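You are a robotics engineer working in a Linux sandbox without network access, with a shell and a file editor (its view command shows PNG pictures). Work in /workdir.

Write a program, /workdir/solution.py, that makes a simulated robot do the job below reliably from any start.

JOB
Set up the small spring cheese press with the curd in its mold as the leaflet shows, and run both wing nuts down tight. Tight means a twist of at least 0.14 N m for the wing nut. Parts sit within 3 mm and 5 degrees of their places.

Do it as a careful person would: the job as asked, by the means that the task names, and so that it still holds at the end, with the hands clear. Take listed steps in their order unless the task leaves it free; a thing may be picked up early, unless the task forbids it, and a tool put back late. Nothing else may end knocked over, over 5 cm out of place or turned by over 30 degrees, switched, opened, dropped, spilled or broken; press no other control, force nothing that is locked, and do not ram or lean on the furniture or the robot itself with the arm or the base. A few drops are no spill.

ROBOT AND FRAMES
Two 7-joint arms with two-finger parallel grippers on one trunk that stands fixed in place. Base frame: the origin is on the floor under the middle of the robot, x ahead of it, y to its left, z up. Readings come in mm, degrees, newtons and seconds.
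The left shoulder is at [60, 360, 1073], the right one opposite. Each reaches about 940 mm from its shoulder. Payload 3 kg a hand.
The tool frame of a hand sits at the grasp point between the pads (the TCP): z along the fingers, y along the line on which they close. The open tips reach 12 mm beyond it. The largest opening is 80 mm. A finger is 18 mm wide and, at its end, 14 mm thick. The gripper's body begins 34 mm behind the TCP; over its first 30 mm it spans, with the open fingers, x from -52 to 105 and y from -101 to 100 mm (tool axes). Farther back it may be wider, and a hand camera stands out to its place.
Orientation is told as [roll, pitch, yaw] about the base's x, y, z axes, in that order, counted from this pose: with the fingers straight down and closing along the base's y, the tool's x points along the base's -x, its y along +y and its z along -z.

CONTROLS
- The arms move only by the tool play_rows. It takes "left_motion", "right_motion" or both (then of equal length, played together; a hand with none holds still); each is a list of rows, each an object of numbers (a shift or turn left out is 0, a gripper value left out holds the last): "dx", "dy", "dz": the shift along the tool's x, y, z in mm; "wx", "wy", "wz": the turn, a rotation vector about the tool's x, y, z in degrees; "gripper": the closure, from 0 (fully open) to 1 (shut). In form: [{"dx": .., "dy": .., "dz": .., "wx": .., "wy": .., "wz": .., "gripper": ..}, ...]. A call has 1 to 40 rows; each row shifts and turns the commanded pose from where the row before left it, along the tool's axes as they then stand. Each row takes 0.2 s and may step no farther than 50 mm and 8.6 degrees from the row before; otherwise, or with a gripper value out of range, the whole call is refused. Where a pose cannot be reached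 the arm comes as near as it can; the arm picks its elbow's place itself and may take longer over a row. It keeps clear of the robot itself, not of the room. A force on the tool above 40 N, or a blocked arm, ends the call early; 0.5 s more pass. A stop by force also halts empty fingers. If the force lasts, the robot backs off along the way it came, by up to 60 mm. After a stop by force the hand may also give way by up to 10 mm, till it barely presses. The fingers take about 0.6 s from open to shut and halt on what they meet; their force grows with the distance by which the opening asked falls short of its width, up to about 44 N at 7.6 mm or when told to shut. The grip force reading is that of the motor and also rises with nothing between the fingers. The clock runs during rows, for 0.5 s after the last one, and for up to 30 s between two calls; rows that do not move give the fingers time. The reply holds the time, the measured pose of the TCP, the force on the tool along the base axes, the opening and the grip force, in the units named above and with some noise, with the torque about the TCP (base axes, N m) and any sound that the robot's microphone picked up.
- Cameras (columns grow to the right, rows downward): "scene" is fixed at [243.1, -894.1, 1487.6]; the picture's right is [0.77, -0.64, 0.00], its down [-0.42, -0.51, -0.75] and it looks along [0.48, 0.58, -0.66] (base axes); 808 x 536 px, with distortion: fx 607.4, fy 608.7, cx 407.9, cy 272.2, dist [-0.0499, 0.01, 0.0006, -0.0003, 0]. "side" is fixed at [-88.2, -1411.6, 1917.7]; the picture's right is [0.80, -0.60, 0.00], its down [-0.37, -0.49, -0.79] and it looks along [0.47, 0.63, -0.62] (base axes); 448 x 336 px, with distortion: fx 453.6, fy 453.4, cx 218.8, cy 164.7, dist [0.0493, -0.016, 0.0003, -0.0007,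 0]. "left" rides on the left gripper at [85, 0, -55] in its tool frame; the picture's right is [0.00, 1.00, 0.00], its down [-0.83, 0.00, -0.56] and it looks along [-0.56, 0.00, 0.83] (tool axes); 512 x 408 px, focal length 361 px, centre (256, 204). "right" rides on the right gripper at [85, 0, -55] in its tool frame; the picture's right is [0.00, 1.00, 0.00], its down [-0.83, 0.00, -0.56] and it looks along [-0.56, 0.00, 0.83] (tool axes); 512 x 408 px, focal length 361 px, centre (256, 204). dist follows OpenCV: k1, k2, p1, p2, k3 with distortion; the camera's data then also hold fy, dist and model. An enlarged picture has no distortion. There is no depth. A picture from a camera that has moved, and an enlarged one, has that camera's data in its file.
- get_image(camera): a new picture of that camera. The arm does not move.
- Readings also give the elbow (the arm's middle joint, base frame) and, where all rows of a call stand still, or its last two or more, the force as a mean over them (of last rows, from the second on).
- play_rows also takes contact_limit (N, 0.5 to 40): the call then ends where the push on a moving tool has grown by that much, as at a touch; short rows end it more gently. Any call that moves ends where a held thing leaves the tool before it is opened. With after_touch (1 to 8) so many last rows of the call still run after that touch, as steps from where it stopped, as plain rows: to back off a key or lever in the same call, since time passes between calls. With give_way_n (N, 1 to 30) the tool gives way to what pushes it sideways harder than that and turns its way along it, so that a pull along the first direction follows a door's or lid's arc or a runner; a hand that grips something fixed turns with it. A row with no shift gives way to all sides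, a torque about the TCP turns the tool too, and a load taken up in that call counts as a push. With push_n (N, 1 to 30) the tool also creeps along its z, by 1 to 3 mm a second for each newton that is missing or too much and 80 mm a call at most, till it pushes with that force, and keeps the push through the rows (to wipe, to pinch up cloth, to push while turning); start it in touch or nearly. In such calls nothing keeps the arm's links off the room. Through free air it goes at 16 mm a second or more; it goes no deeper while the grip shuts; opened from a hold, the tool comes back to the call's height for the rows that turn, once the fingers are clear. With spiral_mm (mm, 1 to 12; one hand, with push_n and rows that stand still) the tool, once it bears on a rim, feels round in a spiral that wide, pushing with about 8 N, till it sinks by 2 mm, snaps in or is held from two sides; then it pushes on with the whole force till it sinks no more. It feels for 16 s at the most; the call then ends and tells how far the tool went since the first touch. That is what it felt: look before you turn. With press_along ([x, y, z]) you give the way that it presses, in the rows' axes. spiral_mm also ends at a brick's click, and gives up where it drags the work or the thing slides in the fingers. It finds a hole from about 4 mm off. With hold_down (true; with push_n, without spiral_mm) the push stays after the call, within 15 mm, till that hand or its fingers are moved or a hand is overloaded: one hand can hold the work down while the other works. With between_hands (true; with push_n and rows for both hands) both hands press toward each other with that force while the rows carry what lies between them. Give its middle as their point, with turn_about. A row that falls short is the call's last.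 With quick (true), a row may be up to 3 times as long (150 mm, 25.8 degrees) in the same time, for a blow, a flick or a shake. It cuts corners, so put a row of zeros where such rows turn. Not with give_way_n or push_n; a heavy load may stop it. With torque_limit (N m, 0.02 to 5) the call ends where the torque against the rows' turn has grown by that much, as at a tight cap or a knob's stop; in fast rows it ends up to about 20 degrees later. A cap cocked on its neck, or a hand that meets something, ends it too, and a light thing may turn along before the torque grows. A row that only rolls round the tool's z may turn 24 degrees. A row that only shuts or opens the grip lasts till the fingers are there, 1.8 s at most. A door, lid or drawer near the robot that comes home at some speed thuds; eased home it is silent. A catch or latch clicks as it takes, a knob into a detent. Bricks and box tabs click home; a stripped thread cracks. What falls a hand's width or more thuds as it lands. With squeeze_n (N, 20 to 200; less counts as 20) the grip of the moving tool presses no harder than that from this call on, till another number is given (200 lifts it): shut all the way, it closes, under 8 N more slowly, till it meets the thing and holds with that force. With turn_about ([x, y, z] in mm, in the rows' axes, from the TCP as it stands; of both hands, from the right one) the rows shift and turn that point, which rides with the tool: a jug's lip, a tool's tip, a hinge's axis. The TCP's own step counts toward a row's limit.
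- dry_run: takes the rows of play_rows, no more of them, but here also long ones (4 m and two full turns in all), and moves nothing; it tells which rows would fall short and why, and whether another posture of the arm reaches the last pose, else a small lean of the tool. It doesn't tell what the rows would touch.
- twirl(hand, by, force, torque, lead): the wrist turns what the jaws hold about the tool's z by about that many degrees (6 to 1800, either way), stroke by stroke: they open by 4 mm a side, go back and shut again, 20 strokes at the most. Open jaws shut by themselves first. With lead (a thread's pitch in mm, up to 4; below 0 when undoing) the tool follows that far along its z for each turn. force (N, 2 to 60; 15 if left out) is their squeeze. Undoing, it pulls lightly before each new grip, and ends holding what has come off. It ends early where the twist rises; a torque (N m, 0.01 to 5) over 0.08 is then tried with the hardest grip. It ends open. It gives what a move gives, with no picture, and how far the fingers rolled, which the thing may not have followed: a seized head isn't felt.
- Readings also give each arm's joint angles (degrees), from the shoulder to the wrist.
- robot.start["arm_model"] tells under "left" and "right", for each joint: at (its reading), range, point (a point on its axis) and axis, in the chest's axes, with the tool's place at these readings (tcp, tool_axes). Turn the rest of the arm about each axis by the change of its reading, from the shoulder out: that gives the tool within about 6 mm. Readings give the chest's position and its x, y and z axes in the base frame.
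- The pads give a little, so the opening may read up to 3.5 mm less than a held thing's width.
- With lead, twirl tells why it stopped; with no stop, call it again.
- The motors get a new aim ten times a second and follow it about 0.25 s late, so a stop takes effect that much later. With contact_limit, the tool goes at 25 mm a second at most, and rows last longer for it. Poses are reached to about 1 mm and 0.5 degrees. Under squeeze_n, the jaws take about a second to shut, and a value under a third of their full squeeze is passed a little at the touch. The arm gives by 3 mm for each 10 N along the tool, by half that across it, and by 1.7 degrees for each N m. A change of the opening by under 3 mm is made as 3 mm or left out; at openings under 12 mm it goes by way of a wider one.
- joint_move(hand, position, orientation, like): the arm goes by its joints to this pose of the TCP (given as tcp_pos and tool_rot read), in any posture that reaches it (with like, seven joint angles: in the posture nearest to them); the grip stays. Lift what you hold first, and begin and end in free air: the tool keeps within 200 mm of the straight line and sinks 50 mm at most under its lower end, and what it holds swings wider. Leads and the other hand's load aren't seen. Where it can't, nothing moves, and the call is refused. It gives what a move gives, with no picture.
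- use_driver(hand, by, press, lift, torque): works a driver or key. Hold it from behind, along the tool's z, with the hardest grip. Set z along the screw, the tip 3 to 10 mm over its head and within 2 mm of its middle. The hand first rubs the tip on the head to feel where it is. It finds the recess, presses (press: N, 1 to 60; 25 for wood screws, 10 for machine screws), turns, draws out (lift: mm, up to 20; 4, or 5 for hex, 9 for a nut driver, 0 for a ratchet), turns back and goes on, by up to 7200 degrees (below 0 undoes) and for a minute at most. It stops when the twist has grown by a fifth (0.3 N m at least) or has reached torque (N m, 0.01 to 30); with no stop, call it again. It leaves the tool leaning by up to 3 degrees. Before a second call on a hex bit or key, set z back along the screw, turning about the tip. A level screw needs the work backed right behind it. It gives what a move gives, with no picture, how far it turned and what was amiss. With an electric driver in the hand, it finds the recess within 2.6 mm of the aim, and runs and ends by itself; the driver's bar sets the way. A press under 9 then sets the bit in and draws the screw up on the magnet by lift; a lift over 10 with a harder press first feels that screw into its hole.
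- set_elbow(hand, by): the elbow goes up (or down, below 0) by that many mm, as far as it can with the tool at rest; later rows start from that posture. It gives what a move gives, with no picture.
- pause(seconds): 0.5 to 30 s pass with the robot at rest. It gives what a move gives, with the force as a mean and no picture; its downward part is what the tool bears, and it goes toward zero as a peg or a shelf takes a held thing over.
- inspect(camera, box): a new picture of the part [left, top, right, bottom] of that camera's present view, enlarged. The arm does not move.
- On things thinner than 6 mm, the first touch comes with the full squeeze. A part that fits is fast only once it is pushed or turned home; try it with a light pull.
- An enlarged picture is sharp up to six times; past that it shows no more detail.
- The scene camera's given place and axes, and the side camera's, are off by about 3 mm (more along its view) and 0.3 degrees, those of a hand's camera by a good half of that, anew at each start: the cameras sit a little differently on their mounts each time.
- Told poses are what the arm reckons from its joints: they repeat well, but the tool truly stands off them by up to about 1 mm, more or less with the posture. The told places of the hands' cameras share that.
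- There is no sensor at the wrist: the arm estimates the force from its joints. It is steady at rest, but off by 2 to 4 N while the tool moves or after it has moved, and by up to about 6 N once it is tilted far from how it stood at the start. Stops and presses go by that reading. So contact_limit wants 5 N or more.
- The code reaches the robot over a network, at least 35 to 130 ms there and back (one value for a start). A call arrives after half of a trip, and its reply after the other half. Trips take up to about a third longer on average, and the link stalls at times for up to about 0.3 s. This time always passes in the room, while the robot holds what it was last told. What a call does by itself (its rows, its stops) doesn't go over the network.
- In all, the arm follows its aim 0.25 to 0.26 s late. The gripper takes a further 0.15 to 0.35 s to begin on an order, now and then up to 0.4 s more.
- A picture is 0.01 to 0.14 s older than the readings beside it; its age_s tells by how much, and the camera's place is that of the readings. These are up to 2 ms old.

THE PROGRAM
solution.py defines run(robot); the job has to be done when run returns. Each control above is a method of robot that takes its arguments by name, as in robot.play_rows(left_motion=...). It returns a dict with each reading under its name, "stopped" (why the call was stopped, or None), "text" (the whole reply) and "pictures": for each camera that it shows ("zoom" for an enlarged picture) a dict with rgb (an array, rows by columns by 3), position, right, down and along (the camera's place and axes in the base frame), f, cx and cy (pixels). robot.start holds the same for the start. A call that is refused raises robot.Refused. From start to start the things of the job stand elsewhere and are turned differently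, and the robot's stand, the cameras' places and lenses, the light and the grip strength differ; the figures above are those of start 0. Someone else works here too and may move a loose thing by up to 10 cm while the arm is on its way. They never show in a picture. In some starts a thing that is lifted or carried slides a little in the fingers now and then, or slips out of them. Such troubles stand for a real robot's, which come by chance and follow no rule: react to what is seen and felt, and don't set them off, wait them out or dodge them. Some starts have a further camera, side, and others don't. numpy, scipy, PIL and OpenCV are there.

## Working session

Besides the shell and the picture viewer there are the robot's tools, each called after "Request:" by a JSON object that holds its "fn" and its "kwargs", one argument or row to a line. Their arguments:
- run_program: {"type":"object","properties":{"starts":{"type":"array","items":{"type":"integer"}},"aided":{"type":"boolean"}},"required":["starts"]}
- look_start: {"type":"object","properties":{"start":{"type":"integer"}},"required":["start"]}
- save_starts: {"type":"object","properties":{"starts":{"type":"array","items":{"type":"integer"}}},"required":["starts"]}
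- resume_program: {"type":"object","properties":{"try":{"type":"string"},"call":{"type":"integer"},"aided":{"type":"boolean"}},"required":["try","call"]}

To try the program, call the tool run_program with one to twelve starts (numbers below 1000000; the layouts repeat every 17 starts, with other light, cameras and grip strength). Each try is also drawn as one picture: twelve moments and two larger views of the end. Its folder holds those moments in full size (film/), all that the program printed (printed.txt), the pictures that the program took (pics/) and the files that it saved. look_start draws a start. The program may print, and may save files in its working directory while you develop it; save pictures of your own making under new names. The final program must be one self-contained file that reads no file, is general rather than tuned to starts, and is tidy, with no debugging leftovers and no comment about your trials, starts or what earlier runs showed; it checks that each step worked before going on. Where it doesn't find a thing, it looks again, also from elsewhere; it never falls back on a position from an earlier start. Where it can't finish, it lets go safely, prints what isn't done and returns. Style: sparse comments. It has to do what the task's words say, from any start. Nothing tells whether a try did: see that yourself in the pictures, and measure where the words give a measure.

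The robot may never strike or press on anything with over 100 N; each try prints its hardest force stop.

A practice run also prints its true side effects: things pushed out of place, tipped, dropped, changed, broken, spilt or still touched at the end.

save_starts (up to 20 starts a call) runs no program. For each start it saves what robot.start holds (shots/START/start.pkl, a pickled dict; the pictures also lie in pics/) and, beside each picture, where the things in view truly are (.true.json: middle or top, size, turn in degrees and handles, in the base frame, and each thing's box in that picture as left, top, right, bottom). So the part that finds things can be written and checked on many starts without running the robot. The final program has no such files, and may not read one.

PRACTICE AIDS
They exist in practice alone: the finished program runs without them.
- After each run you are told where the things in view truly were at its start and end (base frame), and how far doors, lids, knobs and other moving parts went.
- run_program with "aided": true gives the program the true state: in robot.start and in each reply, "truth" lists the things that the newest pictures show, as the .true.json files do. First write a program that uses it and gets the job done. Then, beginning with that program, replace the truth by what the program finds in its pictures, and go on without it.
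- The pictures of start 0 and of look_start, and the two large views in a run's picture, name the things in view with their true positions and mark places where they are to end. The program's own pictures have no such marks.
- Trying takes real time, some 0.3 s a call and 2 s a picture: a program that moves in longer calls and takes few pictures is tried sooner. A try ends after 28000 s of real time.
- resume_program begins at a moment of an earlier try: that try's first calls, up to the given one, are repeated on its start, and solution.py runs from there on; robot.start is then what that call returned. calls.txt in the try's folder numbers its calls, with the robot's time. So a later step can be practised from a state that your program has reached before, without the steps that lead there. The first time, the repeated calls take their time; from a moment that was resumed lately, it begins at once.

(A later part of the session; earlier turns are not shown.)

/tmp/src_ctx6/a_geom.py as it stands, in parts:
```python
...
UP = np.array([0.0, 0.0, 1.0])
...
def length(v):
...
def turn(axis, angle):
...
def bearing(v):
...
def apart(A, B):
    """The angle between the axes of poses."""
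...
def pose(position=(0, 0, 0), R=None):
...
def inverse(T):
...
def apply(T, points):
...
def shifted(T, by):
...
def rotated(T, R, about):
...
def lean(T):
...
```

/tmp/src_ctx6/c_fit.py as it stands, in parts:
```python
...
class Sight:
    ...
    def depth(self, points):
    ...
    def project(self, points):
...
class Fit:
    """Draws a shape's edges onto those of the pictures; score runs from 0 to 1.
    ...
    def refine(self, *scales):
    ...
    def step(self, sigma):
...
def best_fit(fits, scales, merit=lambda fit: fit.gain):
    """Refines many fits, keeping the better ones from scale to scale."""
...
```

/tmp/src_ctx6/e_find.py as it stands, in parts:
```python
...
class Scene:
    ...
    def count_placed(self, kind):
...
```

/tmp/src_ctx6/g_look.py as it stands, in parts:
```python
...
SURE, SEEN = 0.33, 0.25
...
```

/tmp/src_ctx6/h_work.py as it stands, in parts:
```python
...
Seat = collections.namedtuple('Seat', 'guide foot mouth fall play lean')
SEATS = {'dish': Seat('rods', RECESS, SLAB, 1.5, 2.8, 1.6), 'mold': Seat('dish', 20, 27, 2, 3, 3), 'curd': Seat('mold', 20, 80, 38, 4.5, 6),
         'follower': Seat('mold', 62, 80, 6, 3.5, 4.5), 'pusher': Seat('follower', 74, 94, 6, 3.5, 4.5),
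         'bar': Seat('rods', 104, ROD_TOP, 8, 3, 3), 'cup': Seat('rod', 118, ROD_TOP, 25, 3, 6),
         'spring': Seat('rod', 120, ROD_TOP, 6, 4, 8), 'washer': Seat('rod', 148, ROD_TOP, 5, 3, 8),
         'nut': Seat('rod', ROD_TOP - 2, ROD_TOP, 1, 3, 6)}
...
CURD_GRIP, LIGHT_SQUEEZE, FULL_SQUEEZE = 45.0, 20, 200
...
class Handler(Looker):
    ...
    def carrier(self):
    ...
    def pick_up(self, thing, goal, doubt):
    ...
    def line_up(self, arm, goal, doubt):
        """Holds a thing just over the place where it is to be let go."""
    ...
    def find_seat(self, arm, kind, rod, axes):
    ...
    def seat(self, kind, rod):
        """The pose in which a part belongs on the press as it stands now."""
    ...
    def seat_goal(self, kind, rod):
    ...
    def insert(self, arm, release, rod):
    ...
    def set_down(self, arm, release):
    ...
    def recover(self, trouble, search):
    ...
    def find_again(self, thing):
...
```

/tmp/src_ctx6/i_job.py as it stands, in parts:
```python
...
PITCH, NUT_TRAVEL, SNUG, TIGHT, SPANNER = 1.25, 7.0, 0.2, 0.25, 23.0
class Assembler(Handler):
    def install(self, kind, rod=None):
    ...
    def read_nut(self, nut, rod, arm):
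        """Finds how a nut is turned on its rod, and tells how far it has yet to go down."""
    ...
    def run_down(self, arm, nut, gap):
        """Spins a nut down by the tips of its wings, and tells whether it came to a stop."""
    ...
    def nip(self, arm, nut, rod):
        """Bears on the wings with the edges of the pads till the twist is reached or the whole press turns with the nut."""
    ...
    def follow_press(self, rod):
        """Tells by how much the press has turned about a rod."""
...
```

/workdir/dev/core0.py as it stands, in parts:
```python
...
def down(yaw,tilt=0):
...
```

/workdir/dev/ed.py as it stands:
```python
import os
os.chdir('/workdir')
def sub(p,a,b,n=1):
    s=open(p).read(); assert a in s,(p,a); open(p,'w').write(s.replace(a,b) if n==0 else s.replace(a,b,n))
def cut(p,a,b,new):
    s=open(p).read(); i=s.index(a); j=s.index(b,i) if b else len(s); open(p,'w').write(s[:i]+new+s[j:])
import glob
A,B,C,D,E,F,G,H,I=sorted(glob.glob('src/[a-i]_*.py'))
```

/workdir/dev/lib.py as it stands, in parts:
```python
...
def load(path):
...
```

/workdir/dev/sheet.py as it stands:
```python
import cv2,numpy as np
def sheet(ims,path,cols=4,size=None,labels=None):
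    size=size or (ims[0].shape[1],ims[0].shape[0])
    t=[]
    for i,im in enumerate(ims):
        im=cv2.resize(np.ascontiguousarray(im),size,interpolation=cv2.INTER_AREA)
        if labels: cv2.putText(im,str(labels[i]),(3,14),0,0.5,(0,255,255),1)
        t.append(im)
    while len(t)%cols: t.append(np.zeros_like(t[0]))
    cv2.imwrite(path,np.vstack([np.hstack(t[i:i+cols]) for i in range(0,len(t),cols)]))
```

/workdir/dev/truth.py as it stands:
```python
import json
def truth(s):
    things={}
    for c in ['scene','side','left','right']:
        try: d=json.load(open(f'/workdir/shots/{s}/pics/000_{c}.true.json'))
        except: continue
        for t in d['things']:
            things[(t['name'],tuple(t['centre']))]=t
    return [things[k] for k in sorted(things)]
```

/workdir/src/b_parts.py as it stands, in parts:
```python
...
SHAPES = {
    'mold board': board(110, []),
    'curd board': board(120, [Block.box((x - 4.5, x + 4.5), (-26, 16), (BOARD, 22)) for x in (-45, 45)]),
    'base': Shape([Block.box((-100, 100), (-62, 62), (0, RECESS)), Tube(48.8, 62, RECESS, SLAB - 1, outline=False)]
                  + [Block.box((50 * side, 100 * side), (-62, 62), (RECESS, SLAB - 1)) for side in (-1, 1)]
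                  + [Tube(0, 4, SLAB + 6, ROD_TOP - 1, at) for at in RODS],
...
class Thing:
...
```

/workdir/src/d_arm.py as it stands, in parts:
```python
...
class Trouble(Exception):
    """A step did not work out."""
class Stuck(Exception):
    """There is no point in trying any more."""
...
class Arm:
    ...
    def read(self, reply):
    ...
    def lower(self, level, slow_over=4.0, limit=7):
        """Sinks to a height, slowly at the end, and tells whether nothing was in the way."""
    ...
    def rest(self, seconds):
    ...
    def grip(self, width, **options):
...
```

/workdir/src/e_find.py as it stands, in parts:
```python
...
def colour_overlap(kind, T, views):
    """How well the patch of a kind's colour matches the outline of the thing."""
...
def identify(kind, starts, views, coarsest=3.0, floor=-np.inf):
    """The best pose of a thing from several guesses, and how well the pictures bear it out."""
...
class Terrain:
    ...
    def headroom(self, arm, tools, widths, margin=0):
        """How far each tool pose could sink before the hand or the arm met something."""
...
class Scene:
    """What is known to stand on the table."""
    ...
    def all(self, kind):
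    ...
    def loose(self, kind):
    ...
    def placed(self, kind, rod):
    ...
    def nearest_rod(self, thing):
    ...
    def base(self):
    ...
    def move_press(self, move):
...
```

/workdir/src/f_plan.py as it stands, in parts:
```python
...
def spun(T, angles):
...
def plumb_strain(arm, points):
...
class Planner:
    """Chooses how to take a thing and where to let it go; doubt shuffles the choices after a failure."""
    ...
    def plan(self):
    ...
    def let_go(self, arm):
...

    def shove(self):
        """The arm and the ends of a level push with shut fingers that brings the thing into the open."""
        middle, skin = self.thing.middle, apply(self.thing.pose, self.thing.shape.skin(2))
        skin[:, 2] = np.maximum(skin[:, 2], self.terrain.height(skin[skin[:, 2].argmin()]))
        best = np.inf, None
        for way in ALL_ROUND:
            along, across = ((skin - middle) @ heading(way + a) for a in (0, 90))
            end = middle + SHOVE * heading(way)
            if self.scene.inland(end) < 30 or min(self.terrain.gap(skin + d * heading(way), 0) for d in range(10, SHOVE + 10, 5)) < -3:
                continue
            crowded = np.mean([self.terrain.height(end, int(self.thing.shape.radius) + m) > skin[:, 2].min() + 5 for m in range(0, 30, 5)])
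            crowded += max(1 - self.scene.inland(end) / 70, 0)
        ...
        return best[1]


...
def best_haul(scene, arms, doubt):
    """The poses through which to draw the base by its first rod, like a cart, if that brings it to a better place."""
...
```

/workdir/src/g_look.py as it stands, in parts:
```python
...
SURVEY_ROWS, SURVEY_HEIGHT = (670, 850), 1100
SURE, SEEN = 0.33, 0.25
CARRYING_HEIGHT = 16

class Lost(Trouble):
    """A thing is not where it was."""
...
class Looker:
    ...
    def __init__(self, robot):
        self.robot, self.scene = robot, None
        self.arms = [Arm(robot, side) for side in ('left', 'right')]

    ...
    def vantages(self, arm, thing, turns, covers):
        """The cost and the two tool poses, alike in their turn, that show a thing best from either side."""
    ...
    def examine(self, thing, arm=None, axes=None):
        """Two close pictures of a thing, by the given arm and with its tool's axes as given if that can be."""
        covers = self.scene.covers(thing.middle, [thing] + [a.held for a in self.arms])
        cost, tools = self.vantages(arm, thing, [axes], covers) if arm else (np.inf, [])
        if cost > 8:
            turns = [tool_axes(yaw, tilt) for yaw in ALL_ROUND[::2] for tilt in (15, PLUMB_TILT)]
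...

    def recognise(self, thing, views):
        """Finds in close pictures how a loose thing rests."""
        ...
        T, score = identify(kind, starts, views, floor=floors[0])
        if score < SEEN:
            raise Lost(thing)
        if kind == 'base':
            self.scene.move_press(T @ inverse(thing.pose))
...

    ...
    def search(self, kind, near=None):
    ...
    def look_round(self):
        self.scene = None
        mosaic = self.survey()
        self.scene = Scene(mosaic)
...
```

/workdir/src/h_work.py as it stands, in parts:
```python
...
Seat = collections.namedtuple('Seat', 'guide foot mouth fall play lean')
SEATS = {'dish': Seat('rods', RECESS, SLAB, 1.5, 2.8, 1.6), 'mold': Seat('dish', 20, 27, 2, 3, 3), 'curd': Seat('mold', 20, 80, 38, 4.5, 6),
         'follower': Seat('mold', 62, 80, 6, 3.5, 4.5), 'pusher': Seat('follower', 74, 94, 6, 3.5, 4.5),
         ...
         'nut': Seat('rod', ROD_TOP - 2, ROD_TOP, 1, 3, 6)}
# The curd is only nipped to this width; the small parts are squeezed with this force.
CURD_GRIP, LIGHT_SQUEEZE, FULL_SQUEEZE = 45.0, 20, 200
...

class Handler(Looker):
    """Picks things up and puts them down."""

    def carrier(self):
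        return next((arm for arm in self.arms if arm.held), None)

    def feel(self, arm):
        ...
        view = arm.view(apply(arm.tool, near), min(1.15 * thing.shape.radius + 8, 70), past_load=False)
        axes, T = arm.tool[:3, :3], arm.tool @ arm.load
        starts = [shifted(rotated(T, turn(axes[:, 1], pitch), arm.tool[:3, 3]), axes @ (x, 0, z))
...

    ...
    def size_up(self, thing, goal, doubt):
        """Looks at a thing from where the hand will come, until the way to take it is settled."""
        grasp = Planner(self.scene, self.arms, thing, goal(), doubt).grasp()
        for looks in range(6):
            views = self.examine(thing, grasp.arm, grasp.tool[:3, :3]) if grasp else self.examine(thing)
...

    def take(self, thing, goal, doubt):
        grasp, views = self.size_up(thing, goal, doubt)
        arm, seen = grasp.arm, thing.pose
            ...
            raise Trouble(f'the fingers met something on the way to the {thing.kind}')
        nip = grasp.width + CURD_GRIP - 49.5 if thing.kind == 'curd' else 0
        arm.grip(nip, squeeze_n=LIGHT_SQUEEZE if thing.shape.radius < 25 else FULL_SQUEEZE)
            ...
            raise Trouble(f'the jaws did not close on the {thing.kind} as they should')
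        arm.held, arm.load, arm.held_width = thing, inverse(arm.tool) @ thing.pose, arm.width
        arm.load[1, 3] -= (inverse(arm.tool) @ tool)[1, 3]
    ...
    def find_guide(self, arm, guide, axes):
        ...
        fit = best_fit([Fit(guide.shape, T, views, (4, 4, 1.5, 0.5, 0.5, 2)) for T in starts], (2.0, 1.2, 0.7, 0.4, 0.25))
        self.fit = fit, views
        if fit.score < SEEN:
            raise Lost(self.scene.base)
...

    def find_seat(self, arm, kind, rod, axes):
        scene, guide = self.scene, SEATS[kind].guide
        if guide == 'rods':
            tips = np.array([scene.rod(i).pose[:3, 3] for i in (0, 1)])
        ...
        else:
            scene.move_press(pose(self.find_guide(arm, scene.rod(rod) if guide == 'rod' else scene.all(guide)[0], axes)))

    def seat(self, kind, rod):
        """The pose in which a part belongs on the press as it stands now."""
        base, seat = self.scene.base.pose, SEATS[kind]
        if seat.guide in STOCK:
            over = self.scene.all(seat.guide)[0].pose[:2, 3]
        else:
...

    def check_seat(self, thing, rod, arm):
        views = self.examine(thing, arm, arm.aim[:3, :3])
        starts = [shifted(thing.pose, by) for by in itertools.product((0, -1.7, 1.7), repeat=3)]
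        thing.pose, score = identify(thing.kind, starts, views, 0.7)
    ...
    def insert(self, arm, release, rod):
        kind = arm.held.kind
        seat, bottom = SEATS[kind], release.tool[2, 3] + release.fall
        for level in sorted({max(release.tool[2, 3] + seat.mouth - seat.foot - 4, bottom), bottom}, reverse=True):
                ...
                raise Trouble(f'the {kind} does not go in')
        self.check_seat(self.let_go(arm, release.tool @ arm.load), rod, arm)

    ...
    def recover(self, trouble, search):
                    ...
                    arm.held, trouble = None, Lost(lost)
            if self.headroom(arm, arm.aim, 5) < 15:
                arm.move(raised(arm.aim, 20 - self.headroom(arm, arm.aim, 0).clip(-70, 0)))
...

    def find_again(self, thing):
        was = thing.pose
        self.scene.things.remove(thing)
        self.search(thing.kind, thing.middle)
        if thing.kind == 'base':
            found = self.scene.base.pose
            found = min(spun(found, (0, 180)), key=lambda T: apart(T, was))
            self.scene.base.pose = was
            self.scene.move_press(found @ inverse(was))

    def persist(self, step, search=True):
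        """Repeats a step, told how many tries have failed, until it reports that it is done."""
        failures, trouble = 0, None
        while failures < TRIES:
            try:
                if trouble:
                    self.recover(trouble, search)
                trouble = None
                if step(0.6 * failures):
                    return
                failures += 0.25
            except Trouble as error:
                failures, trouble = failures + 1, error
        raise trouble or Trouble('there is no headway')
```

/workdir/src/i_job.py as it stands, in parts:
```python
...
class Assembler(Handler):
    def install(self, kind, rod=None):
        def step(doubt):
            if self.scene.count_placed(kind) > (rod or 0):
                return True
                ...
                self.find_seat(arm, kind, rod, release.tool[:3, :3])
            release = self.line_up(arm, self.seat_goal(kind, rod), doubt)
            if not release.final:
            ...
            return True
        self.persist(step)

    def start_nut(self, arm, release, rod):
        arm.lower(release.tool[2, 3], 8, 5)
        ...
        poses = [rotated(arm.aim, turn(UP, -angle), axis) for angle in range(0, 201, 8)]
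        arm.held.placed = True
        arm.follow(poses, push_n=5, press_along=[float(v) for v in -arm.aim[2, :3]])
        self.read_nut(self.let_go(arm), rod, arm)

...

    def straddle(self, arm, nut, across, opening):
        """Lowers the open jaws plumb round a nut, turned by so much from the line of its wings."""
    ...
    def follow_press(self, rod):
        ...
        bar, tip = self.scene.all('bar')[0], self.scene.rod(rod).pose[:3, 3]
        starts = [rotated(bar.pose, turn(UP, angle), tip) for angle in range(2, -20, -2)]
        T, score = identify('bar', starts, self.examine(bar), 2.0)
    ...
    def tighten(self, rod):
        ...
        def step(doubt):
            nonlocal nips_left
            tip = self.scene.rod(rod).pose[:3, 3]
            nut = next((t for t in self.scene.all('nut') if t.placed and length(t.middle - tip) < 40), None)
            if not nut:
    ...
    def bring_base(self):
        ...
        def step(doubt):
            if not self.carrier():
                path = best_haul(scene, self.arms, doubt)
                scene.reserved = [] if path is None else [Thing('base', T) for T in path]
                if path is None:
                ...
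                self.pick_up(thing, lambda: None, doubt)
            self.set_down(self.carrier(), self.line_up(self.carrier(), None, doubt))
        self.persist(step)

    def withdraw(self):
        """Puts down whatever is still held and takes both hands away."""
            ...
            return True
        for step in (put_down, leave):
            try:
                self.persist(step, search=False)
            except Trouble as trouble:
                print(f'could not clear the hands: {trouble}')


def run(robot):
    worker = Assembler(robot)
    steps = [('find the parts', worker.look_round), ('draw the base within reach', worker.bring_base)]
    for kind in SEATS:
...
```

View /tmp/show.png

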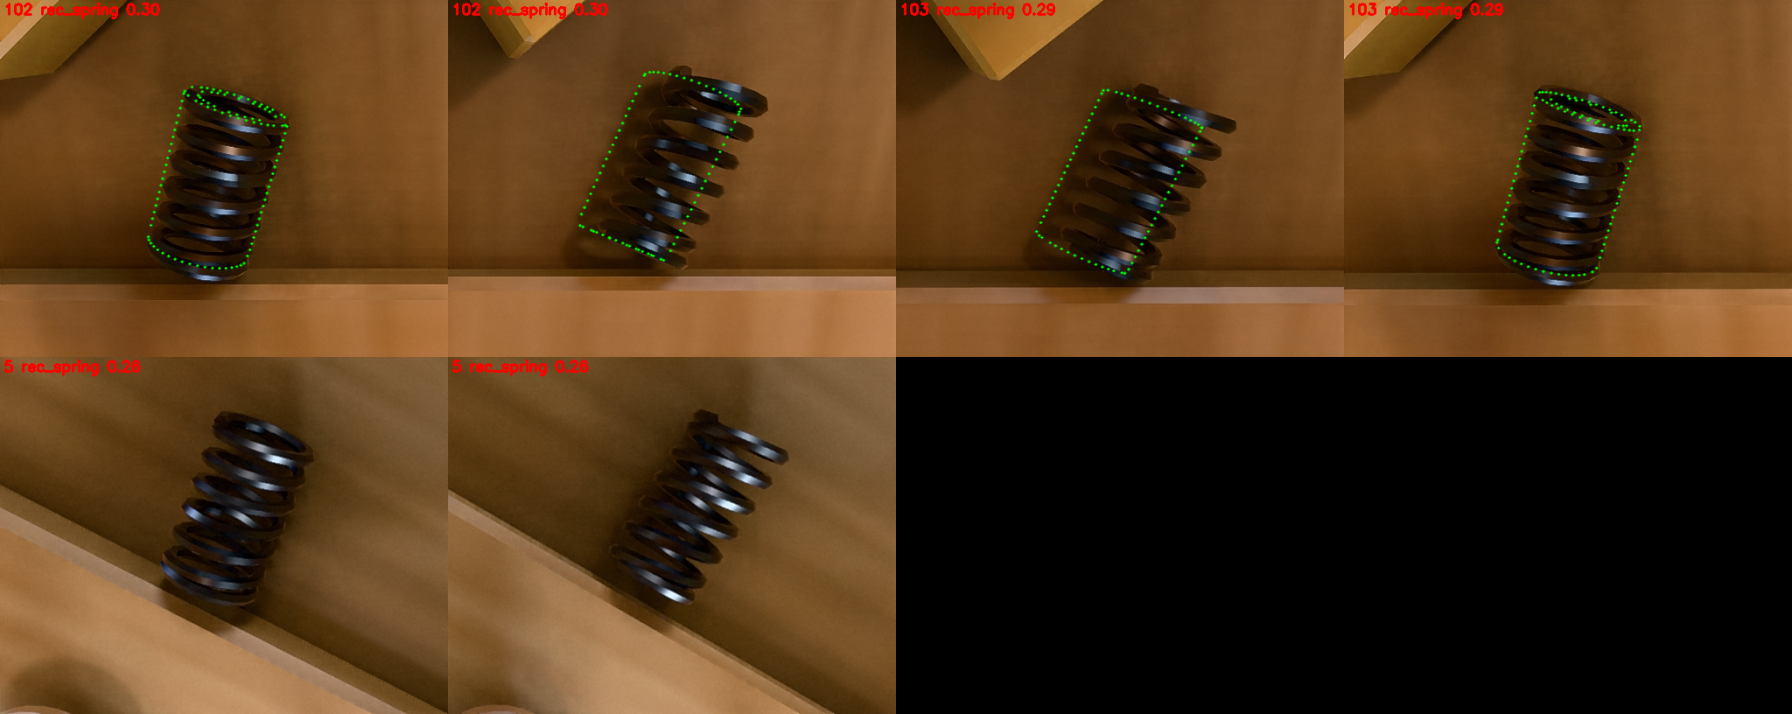

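```bash
cd /workdir && cat > /tmp/t8.py <<'EOF'
import sys; sys.path.insert(0,'/workdir/dev')
from lib import *
fs=sorted(glob.glob('runs/02[56]*/d/*_rec_spring.pkl'))
print(len(fs))
for f in fs:
    d=pickle.load(open(f,'rb'))
    print(f[5:-15],'%.2f'%d['score'],'l%.0f'%lean(d['pose']),end=' | ')
d=load('runs/026_start8/d/103_rec_spring.pkl'); d2=load('runs/026_start4/d/005_rec_spring.pkl')
ims=[]
for dd in (d,d2):
  for v in dd['views']:
    c=v.project(apply(dd['pose'],SHAPES['spring'].middle)).astype(int)
    im=v.rgb[max(c[1]-150,0):,max(c[0]-120,0):][:300,:240,::-1]
    im=np.uint8(np.clip(255*(im/255.)**0.6,0,255)); ims.append(cv2.resize(im,(480,600),interpolation=cv2.INTER_CUBIC)); print(v.f/v.depth(dd['pose'][:3,3])*2)
cv2.imwrite('/tmp/show.png',np.hstack(ims))
EOF
python3 /tmp/t8.py; grep -h -A8 '"press spring"' shots/0/pics/*scene*.true.json | head -30
```

```text
30
026_start0/d/003 0.50 l0 | 026_start0/d/004 0.41 l0 | 026_start1/d/003 0.40 l0 | 026_start1/d/004 0.47 l0 | 026_start3/d/003 0.54 l0 | 026_start3/d/004 0.53 l0 | 026_start3/d/071 0.48 l0 | 026_start3/d/078 0.47 l0 | 026_start4/d/004 0.51 l0 | 026_start4/d/005 0.26 l84 | 026_start4/d/082 0.42 l89 | 026_start4/d/088 0.51 l0 | 026_start6/d/003 0.47 l0 | 026_start6/d/004 0.48 l0 | 026_start6/d/089 0.44 l0 | 026_start6/d/095 0.47 l1 | 026_start8/d/003 0.48 l0 | 026_start8/d/004 0.43 l0 | 026_start8/d/093 0.52 l0 | 026_start8/d/099 0.43 l0 | 026_start8/d/102 0.30 l89 | 026_start8/d/103 0.29 l93 | 026_start8/d/104 0.27 l94 | 026_start8/d/105 0.27 l94 | 026_start8/d/106 0.26 l92 | 026_start8/d/107 0.29 l86 | 026_start8/d/108 0.27 l85 | 026_start8/d/109 0.25 l86 | 026_start8/d/110 0.27 l86 | 026_start8/d/111 0.29 l94 | 13.149787305215744
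13.147537974212964
13.321512676688924
13.366127166530616
{"time_s": 0.0, "things": [{"name": "spring press base", "centre": [811.0, -206.0, 825.0], "size": [200.0, 124.0, 160.0], "yaw": -97.0, "tilt": 0, "foot_top_z": [745.0, 904.0], "box": [354, 164, 466, 296]}, {"name": "whey dish", "centre": [860.0, 161.0, 768.0], "size": [96.0, 96.0, 22.0], "yaw": 178.0, "tilt": 0, "foot_top_z": [757.0, 779.0], "box": [300, 144, 343, 174]}, {"name": "cheese mold", "centre": [747.0, 54.0, 787.0], "size": [59.0, 58.0, 60.0], "yaw": 94.0, "tilt": 0, "foot_top_z": [757.0, 817.0], "box": [287, 170, 319, 210]}, {"name": "drained curd", "centre": [839.0, -385.0, 778.0], "size": [50.0, 50.0, 42.0], "yaw": -90.0, "tilt": 0, "foot_top_z": [757.0, 799.0], "box": [471, 266, 502, 301]}, {"name": "maple follower", "centre": [926.0, -537.0, 761.0], "size": [51.0, 50.0, 32.0], "yaw": 36.0, "tilt": 0, "foot_top_z": [745.0, 777.0], "box": [570, 307, 602, 333]}, {"name": "walnut pusher", "centre": [839.0, -550.0, 772.0], "size": [47.0, 47.0, 30.0], "yaw": -90.0, "tilt": 0, "foot_top_z": [757.0, 787.0], "box": [544, 324, 578, 359]}, {"name": "oak crossbar", "centre": [755.0, -465.0, 774.0], "size": [192.0, 32.0, 14.0], "yaw": -90.0, "tilt": 0, "foot_top_z": [767.0, 781.0], "box": [437, 296, 538, 379]}, {"name": "spring cup", "centre": [643.0, 162.0, 762.0], "size": [25.0, 25.0, 11.0], "yaw": -107.0, "tilt": 0, "foot_top_z": [757.0, 768.0], "box": [229, 190, 242, 201]}, {"name": "press spring", "centre": [718.0, 171.0, 771.0], "size": [17.0, 17.0, 28.0], "yaw": -9.0, "tilt": 0, "foot_top_z": [757.0, 785.0], "box": [259, 171, 269, 185]}, {"name": "wide washer", "centre": [675.0, 74.0, 766.0], "size": [25.0, 25.0, 2.0], "yaw": -91.0, "tilt": 0, "foot_top_z": [765.0, 767.0], "box": [264, 202, 276, 210]}, {"name":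 "spring cup", "centre": [644.0, -376.0, 762.0], "size": [25.0, 25.0, 11.0], "yaw": 163.0, "tilt": 0, "foot_top_z": [757.0, 768.0], "box": [387, 332, 403, 349]}, {"name": "press spring", "centre": [627.0, -553.0, 759.0], "size": [17.0, 17.0, 28.0], "yaw": -134.0, "tilt": 0, "foot_top_z": [745.0, 773.0], "box": [457, 409, 470, 430]}, {"name": "wide washer", "centre": [685.0, -495.0, 766.0], "size": [25.0, 25.0, 2.0], "yaw": -90.0, "tilt": 0, "foot_top_z": [765.0, 767.0], "box": [457, 365, 474, 378]}, {"name": "wing nut", "centre": [701.0, -33.0, 755.0], "size": [39.0, 17.0, 21.0], "yaw": -156.0, "tilt": 80, "foot_top_z": [737.0, 772.0], "box": [301, 220, 316, 239]}, {"name": "wing nut", "centre": [654.0, -640.0, 753.0], "size": [39.0, 17.0, 21.0], "yaw": 124.0, "tilt": 90, "foot_top_z": [745.0, 762.0], "box": [508, 443, 536, 463]}, {"name": "cheese mold board", "centre": [751.0, 102.0, 758.0], "size": [260.0, 220.0, 26.0], "yaw": -91.0, "tilt": 0, "foot_top_z": [745.0, 771.0], "box": [222, 154, 371, 244]}]}
```

View /tmp/show.png

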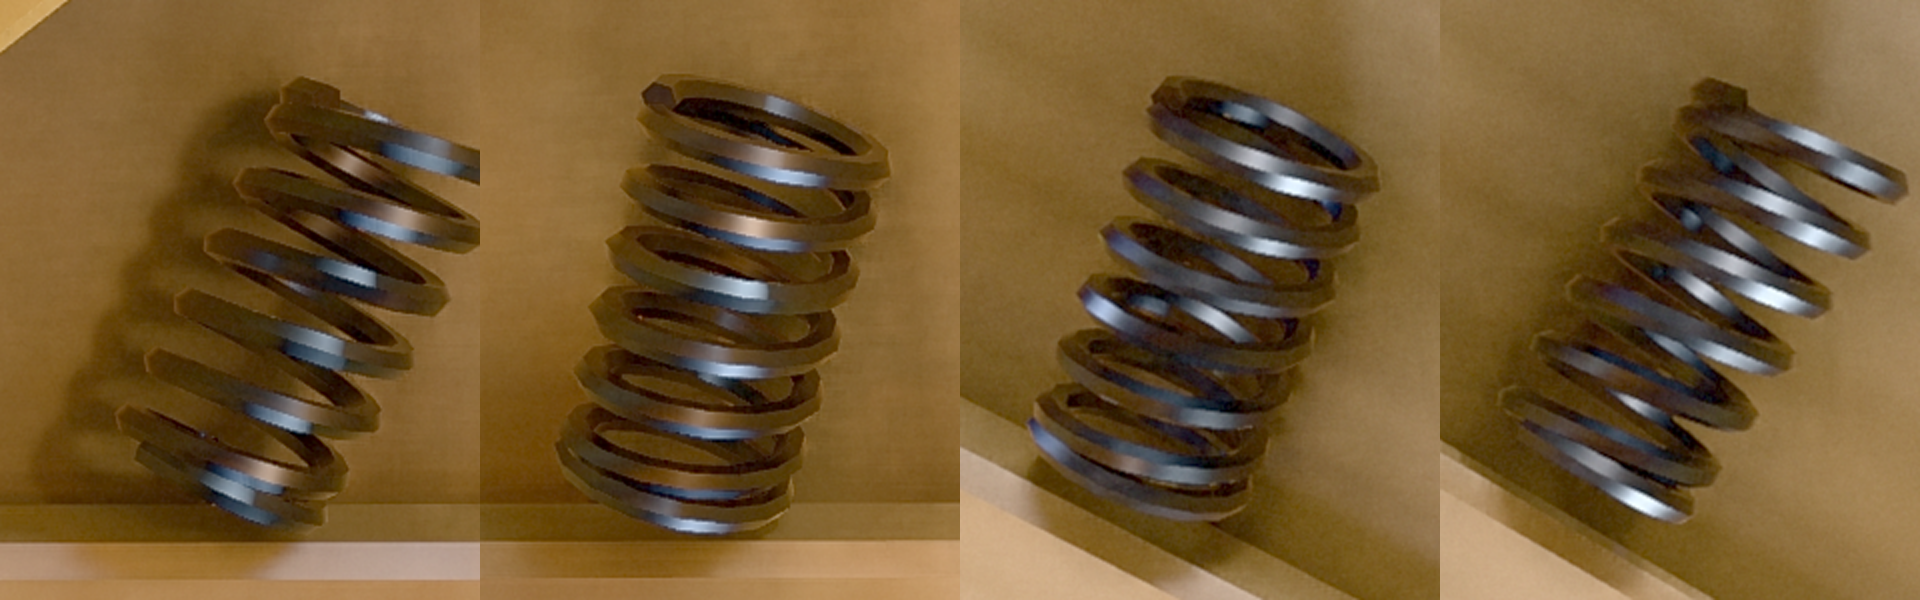

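```bash
cd /workdir && cat > /tmp/t8.py <<'EOF'
import sys; sys.path.insert(0,'/workdir/dev')
from lib import *
import lib
class W(Looker):
    def __init__(s): pass
fs=['runs/026_start8/d/%03d_rec_spring.pkl'%n for n in (102,103,104,106,107,109,110,93,99)]+['runs/026_start4/d/%03d_rec_spring.pkl'%n for n in (5,82,88)]
ds=[load(f) for f in fs]
old=lib.best_fit; oid=lib.identify
res=[None]
def idn(*a,**k):
    res[0]=oid(*a,**k); return res[0]
lib.identify=idn
for finest in (1.2,0.7,0.4):
    lib.best_fit=lambda fits,scales,merit: old(fits,[s for s in scales if s>finest]+[finest]*2,merit)
    print(finest)
    for d in ds:
        w=W(); w.scene=Scene.__new__(Scene); w.scene.table=d['table']; w.scene.things=[Thing(*t) for t in d['things']]
        t=Thing('spring',d['before'])
        try: w.recognise(t,d['views'])
        except Lost: pass
        T,s=res[0]; print('  %.2f'%s,apply(T,t.shape.middle).round(1),'l%.0f b%.0f'%(lean(T),bearing(T[:3,2])%180),'ov %.2f'%colour_overlap('spring',T,d['views']))
EOF
python3 /tmp/t8.py | paste - - - | cut -c1-190
```

```text
1.2	  0.36 [ 744.4 -318.8  750.9] l89 b66 ov 0.51	  0.35 [ 746.  -318.8  752.1] l90 b67 ov 0.52
  0.32 [ 745.5 -318.8  752.8] l93 b69 ov 0.52	  0.30 [ 744.5 -318.1  751.2] l90 b66 ov 0.49	  0.32 [ 745.6 -318.9  752.4] l92 b69 ov 0.52
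  0.31 [ 743.2 -321.7  751.5] l88 b78 ov 0.51	  0.35 [ 745.3 -318.8  751.6] l93 b69 ov 0.51	  0.55 [705.6 114.3 770.9] l0 b141 ov 0.56
  0.50 [ 725.9 -615.3  759.8] l1 b73 ov 0.48	  0.35 [634.4  61.9 752.1] l95 b1 ov 0.46	  0.47 [635.8  61.2 753.7] l89 b3 ov 0.56
  0.56 [ 692.7 -414.   771.7] l0 b3 ov 0.56	0.7	  0.33 [ 744.2 -318.6  750.8] l90 b69 ov 0.50
  0.34 [ 746.4 -318.5  752.4] l90 b68 ov 0.52	  0.32 [ 745.8 -319.   752.6] l95 b70 ov 0.52	  0.27 [ 743.3 -321.3  752. ] l91 b82 ov 0.50
  0.33 [ 746.  -319.2  752.7] l94 b69 ov 0.51	  0.28 [ 743.4 -321.   752.2] l94 b81 ov 0.50	  0.32 [ 746.1 -318.3  752.8] l90 b68 ov 0.51
  0.59 [705.7 114.3 771. ] l0 b76 ov 0.56	  0.52 [ 725.8 -615.1  759.6] l0 b171 ov 0.49	  0.34 [634.3  62.  752.6] l84 b2 ov 0.46
  0.50 [635.8  61.3 753.8] l89 b4 ov 0.56	  0.58 [ 692.7 -414.   771.5] l1 b98 ov 0.57	0.4
  0.29 [ 744.7 -318.7  751.4] l88 b67 ov 0.51	  0.32 [ 746.5 -318.5  752.5] l90 b69 ov 0.51	  0.31 [ 745.8 -319.1  752.5] l95 b70 ov 0.52
  0.25 [ 743.3 -321.5  752.3] l87 b82 ov 0.50	  0.32 [ 746.  -319.1  752.6] l94 b70 ov 0.51	  0.29 [ 744.9 -318.3  751.8] l91 b68 ov 0.50
  0.31 [ 745.9 -318.4  752.7] l90 b69 ov 0.51	  0.58 [705.7 114.3 770.9] l0 b84 ov 0.56	  0.49 [ 725.8 -615.2  759.7] l0 b58 ov 0.49
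  0.31 [634.4  62.  752.3] l95 b3 ov 0.46	  0.48 [636.   61.3 753.7] l89 b4 ov 0.56	  0.56 [ 692.7 -414.1  771.6] l1 b95 ov 0.57
```

```bash
cd /workdir && cat > /tmp/e3.py <<'EOF'
exec(open('/workdir/dev/ed.py').read())
sub(G,"""        if score < SEEN:
            raise Lost(thing)
        if kind == 'base':""","""        if score < (FAINT if kind == 'spring' else SEEN):
            raise Lost(thing)
        if kind == 'base':""")
sub(G,"SURE, SEEN = 0.33, 0.25\n","SURE, SEEN, FAINT = 0.33, 0.25, 0.19\n")
sub(G,"""        cost, tools = self.vantages(arm, thing, [axes], covers) if arm else (np.inf, [])
""","""        cost, tools = (np.inf, []) if axes is None else self.vantages(arm, thing, [axes], covers)
""")
sub(G,"""        self.robot, self.scene = robot, None
""","""        self.scene = None
""")
# ---- handler
sub(H,"'curd': Seat('mold', 20, 80, 38, 4.5, 6),","'curd': Seat('mold', 20, 80, 46, 4.5, 6),")
cut(H,"# The curd is only","class Handler",'''# The curd is only nipped by so much, which should give at least that force; the small parts are squeezed lightly.
CURD_NIP, CURD_FORCE, LIGHT_SQUEEZE, FULL_SQUEEZE = 4.5, 2.0, 20, 200
TRIES, PATIENCE = 9, 4500


''')
sub(H,'''    """Picks things up and puts them down."""

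''','''    """Picks things up and puts them down."""

    deadline = PATIENCE

''')
cut(H,"        axes, T = arm.tool[:3, :3], arm.tool @ arm.load","    def shove(self",'''        squash = np.diag([1, arm.squash, 1, 1])
        axes, T = arm.tool[:3, :3], arm.tool @ squash @ arm.load
        starts = [shifted(rotated(T, turn(axes[:, 1], pitch), arm.tool[:3, 3]), axes @ (x, 0, z))
                  for pitch, x, z in itertools.product((0, -15, 15), (0, -4, 4), (0, -4, 4, 9))]
        fits = [Fit(thing.shape, start, [view], (2, 0.4, 2, 3, 6, 3), axes=axes) for start in starts]
        stayed = fits[0].refine(1.0, 0.6, 0.4, 0.25)
        slid = best_fit(fits[1:], (2.0, 1.2, 0.7, 0.4, 0.25))
        fit = slid if slid.gain > 1.15 * stayed.gain + 0.2 else stayed
        if fit.score < FAINT:
            raise Trouble(f'the {thing.kind} does not show in the hand')
        load = np.linalg.inv(arm.tool @ squash) @ fit.pose
        arm.load = pose(load[:3, 3], Rotation.from_matrix(load[:3, :3]).as_matrix())

''')
sub(H,"""        grasp = Planner(self.scene, self.arms, thing, goal(), doubt).grasp()
        for looks""","""        grasp = Planner(self.scene, self.arms, thing, goal(), doubt).plan()[0]
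        for looks""")
sub(H,"Planner(self.scene, self.arms, thing, goal(), doubt).grasp()","Planner(self.scene, self.arms, thing, goal(), doubt).plan()[0]")
cut(H,"        nip = grasp.width + CURD_GRIP","        arm.held, arm.load, arm.held_width = thing, inv",'''        if not self.close_on(thing, grasp):
            arm.grip(grasp.opening)
            raise Trouble(f'the jaws did not close on the {thing.kind} as they should')
''')
sub(H,"""    def take(self, thing, goal, doubt):
""","""    def close_on(self, thing, grasp):
        \"\"\"Shuts the jaws and tells whether they have the thing; the curd holds badly where it has been dented.\"\"\"
        arm = grasp.arm
        if thing.kind != 'curd':
            arm.grip(0, squeeze_n=LIGHT_SQUEEZE if thing.shape.radius < 25 else FULL_SQUEEZE)
            arm.squash = 1.0
            return -min(4.5, grasp.width / 2) < arm.width - grasp.width < 2.5
        arm.grip(grasp.width - CURD_NIP - min(len(thing.dents), 2), squeeze_n=FULL_SQUEEZE)
        arm.rest(1.0)
        arm.squash = min((arm.width + 1) / grasp.width, 1.0)
        if arm.squeeze < CURD_FORCE:
            thing.dents.append(arm.tool[:3, 1])
        return arm.squeeze >= CURD_FORCE or len(thing.dents) > 2

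    def take(self, thing, goal, doubt):
""")
sub(H,"""        self.fit = fit, views
""","")
cut(H,"    def find_seat(self","        if guide == 'rods':",'''    def find_seat(self, arm, kind, rod, release):
        """Measures where a part is to go, with the hand turned as it will be there, so that its errors cancel."""
        if not (release and release.final) or (arm.sighted is not None and apart(arm.sighted, release.tool) < 28):
            return
        self.forget_seat()
        scene, guide, axes = self.scene, SEATS[kind].guide, release.tool[:3, :3]
''')
sub(H,"""scene.all(guide)[0], axes)))
""","""scene.all(guide)[0], axes)))
        arm.sighted = release.tool

    def forget_seat(self):
        for arm in self.arms:
            arm.sighted = None
""")
sub(H,"""    def check_seat(self, thing, rod, arm):
        views = self.examine(thing, arm, arm.aim[:3, :3])
""","""    def check_seat(self, thing, rod, arm=None):
        views = self.examine(thing, arm, arm and arm.aim[:3, :3])
""")
cut(H,"        seat, bottom = SEATS[kind], release","        self.check_seat(self.let_go",'''        bottom, mouth = release.tool[2, 3] + np.array([release.fall, SEATS[kind].mouth - SEATS[kind].foot])
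        for level in sorted({max(mouth - 4, bottom), bottom}, reverse=True):
            if not arm.lower(level, 8 if level > bottom else 4):
                if arm.tool[2, 3] > max(bottom + 2.5, mouth - 5):
                    raise Trouble(f'the {kind} does not go in')
                break
''')
sub(H,"""            if self.headroom(arm, arm.aim, 5) < 15:""","""            if self.scene and self.headroom(arm, arm.aim, 5) < 15:""")
cut(H,"    def find_again(self",None,'''    def find_again(self, thing):
        scene, was, rod = self.scene, thing.pose, self.scene.nearest_rod(thing)
        if thing.kind in SEATS and not scene.placed(thing.kind, rod) and length((self.seat(thing.kind, rod) - was)[:2, 3]) < 20:
            try:
                thing.pose = self.seat(thing.kind, rod)
                return self.check_seat(thing, rod)
            except Lost:
                pass
        known = list(scene.things)
        scene.things.remove(thing)
        try:
            self.search(thing.kind, was[:3, 3])
        except Trouble:
            scene.things = known
            raise Lost(thing)
        if thing.kind == 'base':
            found = min(spun(scene.base.pose, (0, 180)), key=lambda T: apart(T, was))
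            scene.things = known
            scene.move_press(found @ inverse(was))

    def persist(self, step, search=True):
        """Repeats a step, told how much has gone wrong so far, until it reports that it is done."""
        failures, trouble = 0, None
        while failures < TRIES:
            if max(arm.time for arm in self.arms) > self.deadline:
                raise Stuck('it takes too long')
            try:
                if trouble:
                    self.recover(trouble, search)
                trouble = None
                if step(0.6 * failures):
                    return
                failures += 0.25
            except Trouble as error:
                failures, trouble = failures + 1, error
        raise Stuck(trouble or 'there is no headway')
''')
# ---- job
cut(I,"            if self.scene.count_placed(kind)","            release = self.line_up(arm, self.seat_goal",'''            if self.scene.placed(kind, rod):
                return True
            self.forget_seat()
            if not self.carrier():
                if not self.scene.loose(kind):
                    self.search(kind)
                side = 0 if rod is None else np.sign(self.scene.rod(rod).pose[1, 3] - self.scene.rod(1 - rod).pose[1, 3])
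                thing = max(self.scene.loose(kind), key=lambda t: side * t.pose[1, 3])
                grasp, release = Planner(self.scene, self.arms, thing, self.seat_goal(kind, rod), doubt).plan()
                self.find_seat(grasp and grasp.arm, kind, rod, release)
                self.pick_up(thing, lambda: self.seat_goal(kind, rod), doubt)
            arm = self.carrier()
            self.find_seat(arm, kind, rod, Planner(self.scene, self.arms, arm.held, self.seat_goal(kind, rod), doubt).let_go(arm))
''')
sub(I,"""        arm.held.placed = True
""","")
cut(I,"        self.read_nut(self.let_go(arm), rod, arm)","    def straddle",'''        self.check_seat(self.let_go(arm), rod, arm)

    def check_seat(self, thing, rod, arm=None):
        """A nut may stand at any turn and depth on its rod, and it shows where the rod is."""
        if thing.kind != 'nut':
            return super().check_seat(thing, rod, arm)
        views, tip = self.examine(thing, arm, arm and arm.aim[:3, :3]), self.scene.rod(rod).pose[:3, 3]
        starts = [pose(tip + (x, y, z), turn(UP, yaw)) for x, y in ((0, 0), (4, 0), (-4, 0), (0, 4), (0, -4))
                  for z in (-1.5, -6) for yaw in range(0, 180, 15)]
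        T, score = identify('nut', starts, views, 2.0)
        off = T[:3, 3] - tip
        thing.placed = False
        if score < SEEN or length(off[:2]) > 9 or not -11 < off[2] < 4 or lean(T) > 15:
            raise Lost(thing)
        self.scene.move_press(pose(off * (1 - UP)))
        thing.pose, thing.placed = T, True

''')
sub(I,"for angle in range(2, -20, -2)]","for angle in range(4, -32, -2)]")
cut(I,"            tip = self.scene.rod(rod).pose[:3, 3]\n            nut = next","        self.persist(step)\n\n    def haul",'''            nut, tip = self.scene.placed('nut', rod), self.scene.rod(rod).pose[:3, 3]
            if not nut:
                return self.install('nut', rod)
            arm = min(self.arms, key=lambda a: plumb_strain(a, tip) + length(a.tool[:3, 3] - tip) / 1000)
            self.check_seat(nut, rod, arm)
            gap = nut.pose[2, 3] - tip[2] + NUT_TRAVEL
            if nips_left and gap < 3:
                nips_left -= 1
                return self.nip(arm, nut, rod)
            if self.run_down(arm, nut, gap):
                nips_left = 6
                self.follow_press(rod)
''')
sub(I,"""                path = best_haul(scene, self.arms, doubt)
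""","""                path = best_haul(scene, self.arms, doubt) if doubt < 3.5 else None
""")
sub(I,"""            self.set_down(self.carrier(), self.line_up(self.carrier(), None, doubt))
        self.persist(step)
""","""            self.set_down(self.carrier(), self.line_up(self.carrier(), None, doubt))
        self.persist(step)
        scene.base.placed = True
""")
sub(I,"""        for step in (put_down, leave):
            try:
                self.persist(step, search=False)
            except Trouble as trouble:
""","""        for step in (put_down, leave):
            self.deadline = max(arm.time for arm in self.arms) + 200
            try:
                self.persist(step, search=False)
            except Stuck as trouble:
""")
sub(I,"steps = [('find the parts', worker.look_round),","steps = [('find the parts', lambda: worker.persist(lambda doubt: worker.look_round())),\n            ")
sub(I,"""    except Trouble as trouble:
        print(f'stopped""","""    except Stuck as trouble:
        print(f'stopped""")
EOF
python3 /tmp/e3.py; python3 -c "
import glob
exec(''.join(open(f).read() for f in sorted(glob.glob('/workdir/src/[a-y]_*.py'))))"; grep -n "self.robot\|\.force" src/*.py
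```

```text
src/d_arm.py:65:        self.robot, self.side = robot, side
src/d_arm.py:85:            self.read(getattr(self.robot, control)(**arguments))
src/d_arm.py:86:        except self.robot.Refused as refusal:
src/d_arm.py:145:            return 'every row is in reach' in self.robot.dry_run(**{f'{self.side}_motion': rows})['text']
src/d_arm.py:146:        except self.robot.Refused:
src/d_arm.py:230:            shot = self.robot.get_image(camera=self.side)['pictures'][self.side]
src/d_arm.py:236:            shot = self.robot.inspect(camera=self.side, box=box)['pictures']['zoom']
```

```bash
cd /workdir && grep -h -B1 -A3 "STOP.*left the" runs/026_start[01]/log.txt | cut -c1-330 | head -20; grep -h "feel #" runs/02[567]*/log.txt | awk '{k=$4; s=$5; if(!(k in mn)||s<mn[k])mn[k]=s; n[k]++; t[k]+=s} END{for(k in n)print k,n[k],mn[k],t[k]/n[k]}'
```

```text
  544     grip 45.0 r [ 837.5 -384.   796.4] y120 s3.6 err [-2.  -0.1 -1.1] F [0.3, 0.8, 2.9] M 0.09 w 45.0 2.1 q [-5, 62, 6, 61, -10, 54, -116] 
  545     STOP r [ 837.7 -384.2  801.2] y120 s3.6 err [ -1.8  -0.3 -21.3] F [-0.1, 0.5, 1.4] M -0.04 w 45.0 2.0 q [-5, 62, 6, 61, -10, 54, -116] ['stopped in row 1 (right hand): the held thing left the tool; the commanded pose is now the measured one']
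  545 TROUBLE stopped in row 1 (right hand): the held thing left the tool; the commanded pose is now the measured one
  549   feel #42 curd 0.63 (gain 3.0 / 3.3) shift [-2.13 -0.15  0.97] turn [-0.  -1.1  0. ] w 45.0
  551   plan curd n1 right grasp 0.0 [ 837.6 -383.8  820.5] y120 s3.6 open 0 -> final 0.9 [ 724.8 -160.2  806.9] y83 s5.4 fall 32.5 lean 0 0.0s
--
  392     lowered True -0.1 over the level F [-0.9  1.2  1.5]
  394     STOP r [ 839.3 -335.3  795.9] y0 s4.6 err [-0.2  2.   0.2] F [0.8, 0.9, 2.8] M 0.04 w 38.9 11.9 q [8, 61, -10, 64, 12, 49, -3] ['stopped in row 1 (right hand): the held thing left the tool; the commanded pose is now the measured one']
  394     grip 45.0 r [ 839.3 -335.3  795.9] y0 s4.6 err [0. 0. 0.] F [0.8, 0.9, 2.8] M 0.04 w 38.9 11.9 q [8, 61, -10, 64, 12, 49, -3] ['stopped in row 1 (right hand): the held thing left the tool; the commanded pose is now the measured one']
  396   feel #32 curd 0.20 (gain -0.7 / -0.3) shift [-5.07 -0.07  3.51] turn [ 2.8  7.2 -0.3] w 45.4
  396 TROUBLE the curd does not show in the hand
--
  455   plan curd n1 right grasp 0.0 [ 752.3 -245.   806.5] y-75 s32.1 open 0 -> stage 1.4 [ 752.7 -231.4  796.6] y-60 s28.0 fall 0.0 lean 7 0.9s
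  458     STOP r [ 752.8 -243.3  807.8] y-73 s31.3 err [  0.1 -11.9  -8.9] F [-1.1, -1.1, -1.3] M 0.03 w 45.1 0.1 q [7, 52, -6, 79, 40, 63, 53] ['stopped in row 1 (right hand): the held thing left the tool; the commanded pose is now the measured one']
  458 TROUBLE stopped in row 1 (right hand): the held thing left the tool; the commanded pose is now the measured one
  462   feel #39 curd 0.64 (gain 1.7 / 2.8) shift [-12.51   0.17   1.72] turn [  2.  -17.4   1.8] w 45.1
  464   plan curd n1 right grasp 0.0 [ 752.9 -243.6  829.1] y-73 s31.2 open 0 -> final 3.0 [ 670.9 -109.9  822.6] y-95 s52.3 fall 18.8 lean 0 0.0s
dish 20 0.41 0.494
washer 17 0.65 0.829412
curd 62 0.18 0.463065
nut 47 0.57 0.714043
follower 10 0.59 0.631
mold 16 0.47 0.56375
cup 21 0.68 0.803333
spring 16 0.52 0.594375
pusher 13 0.70 0.79
bar 8 0.57 0.655
```

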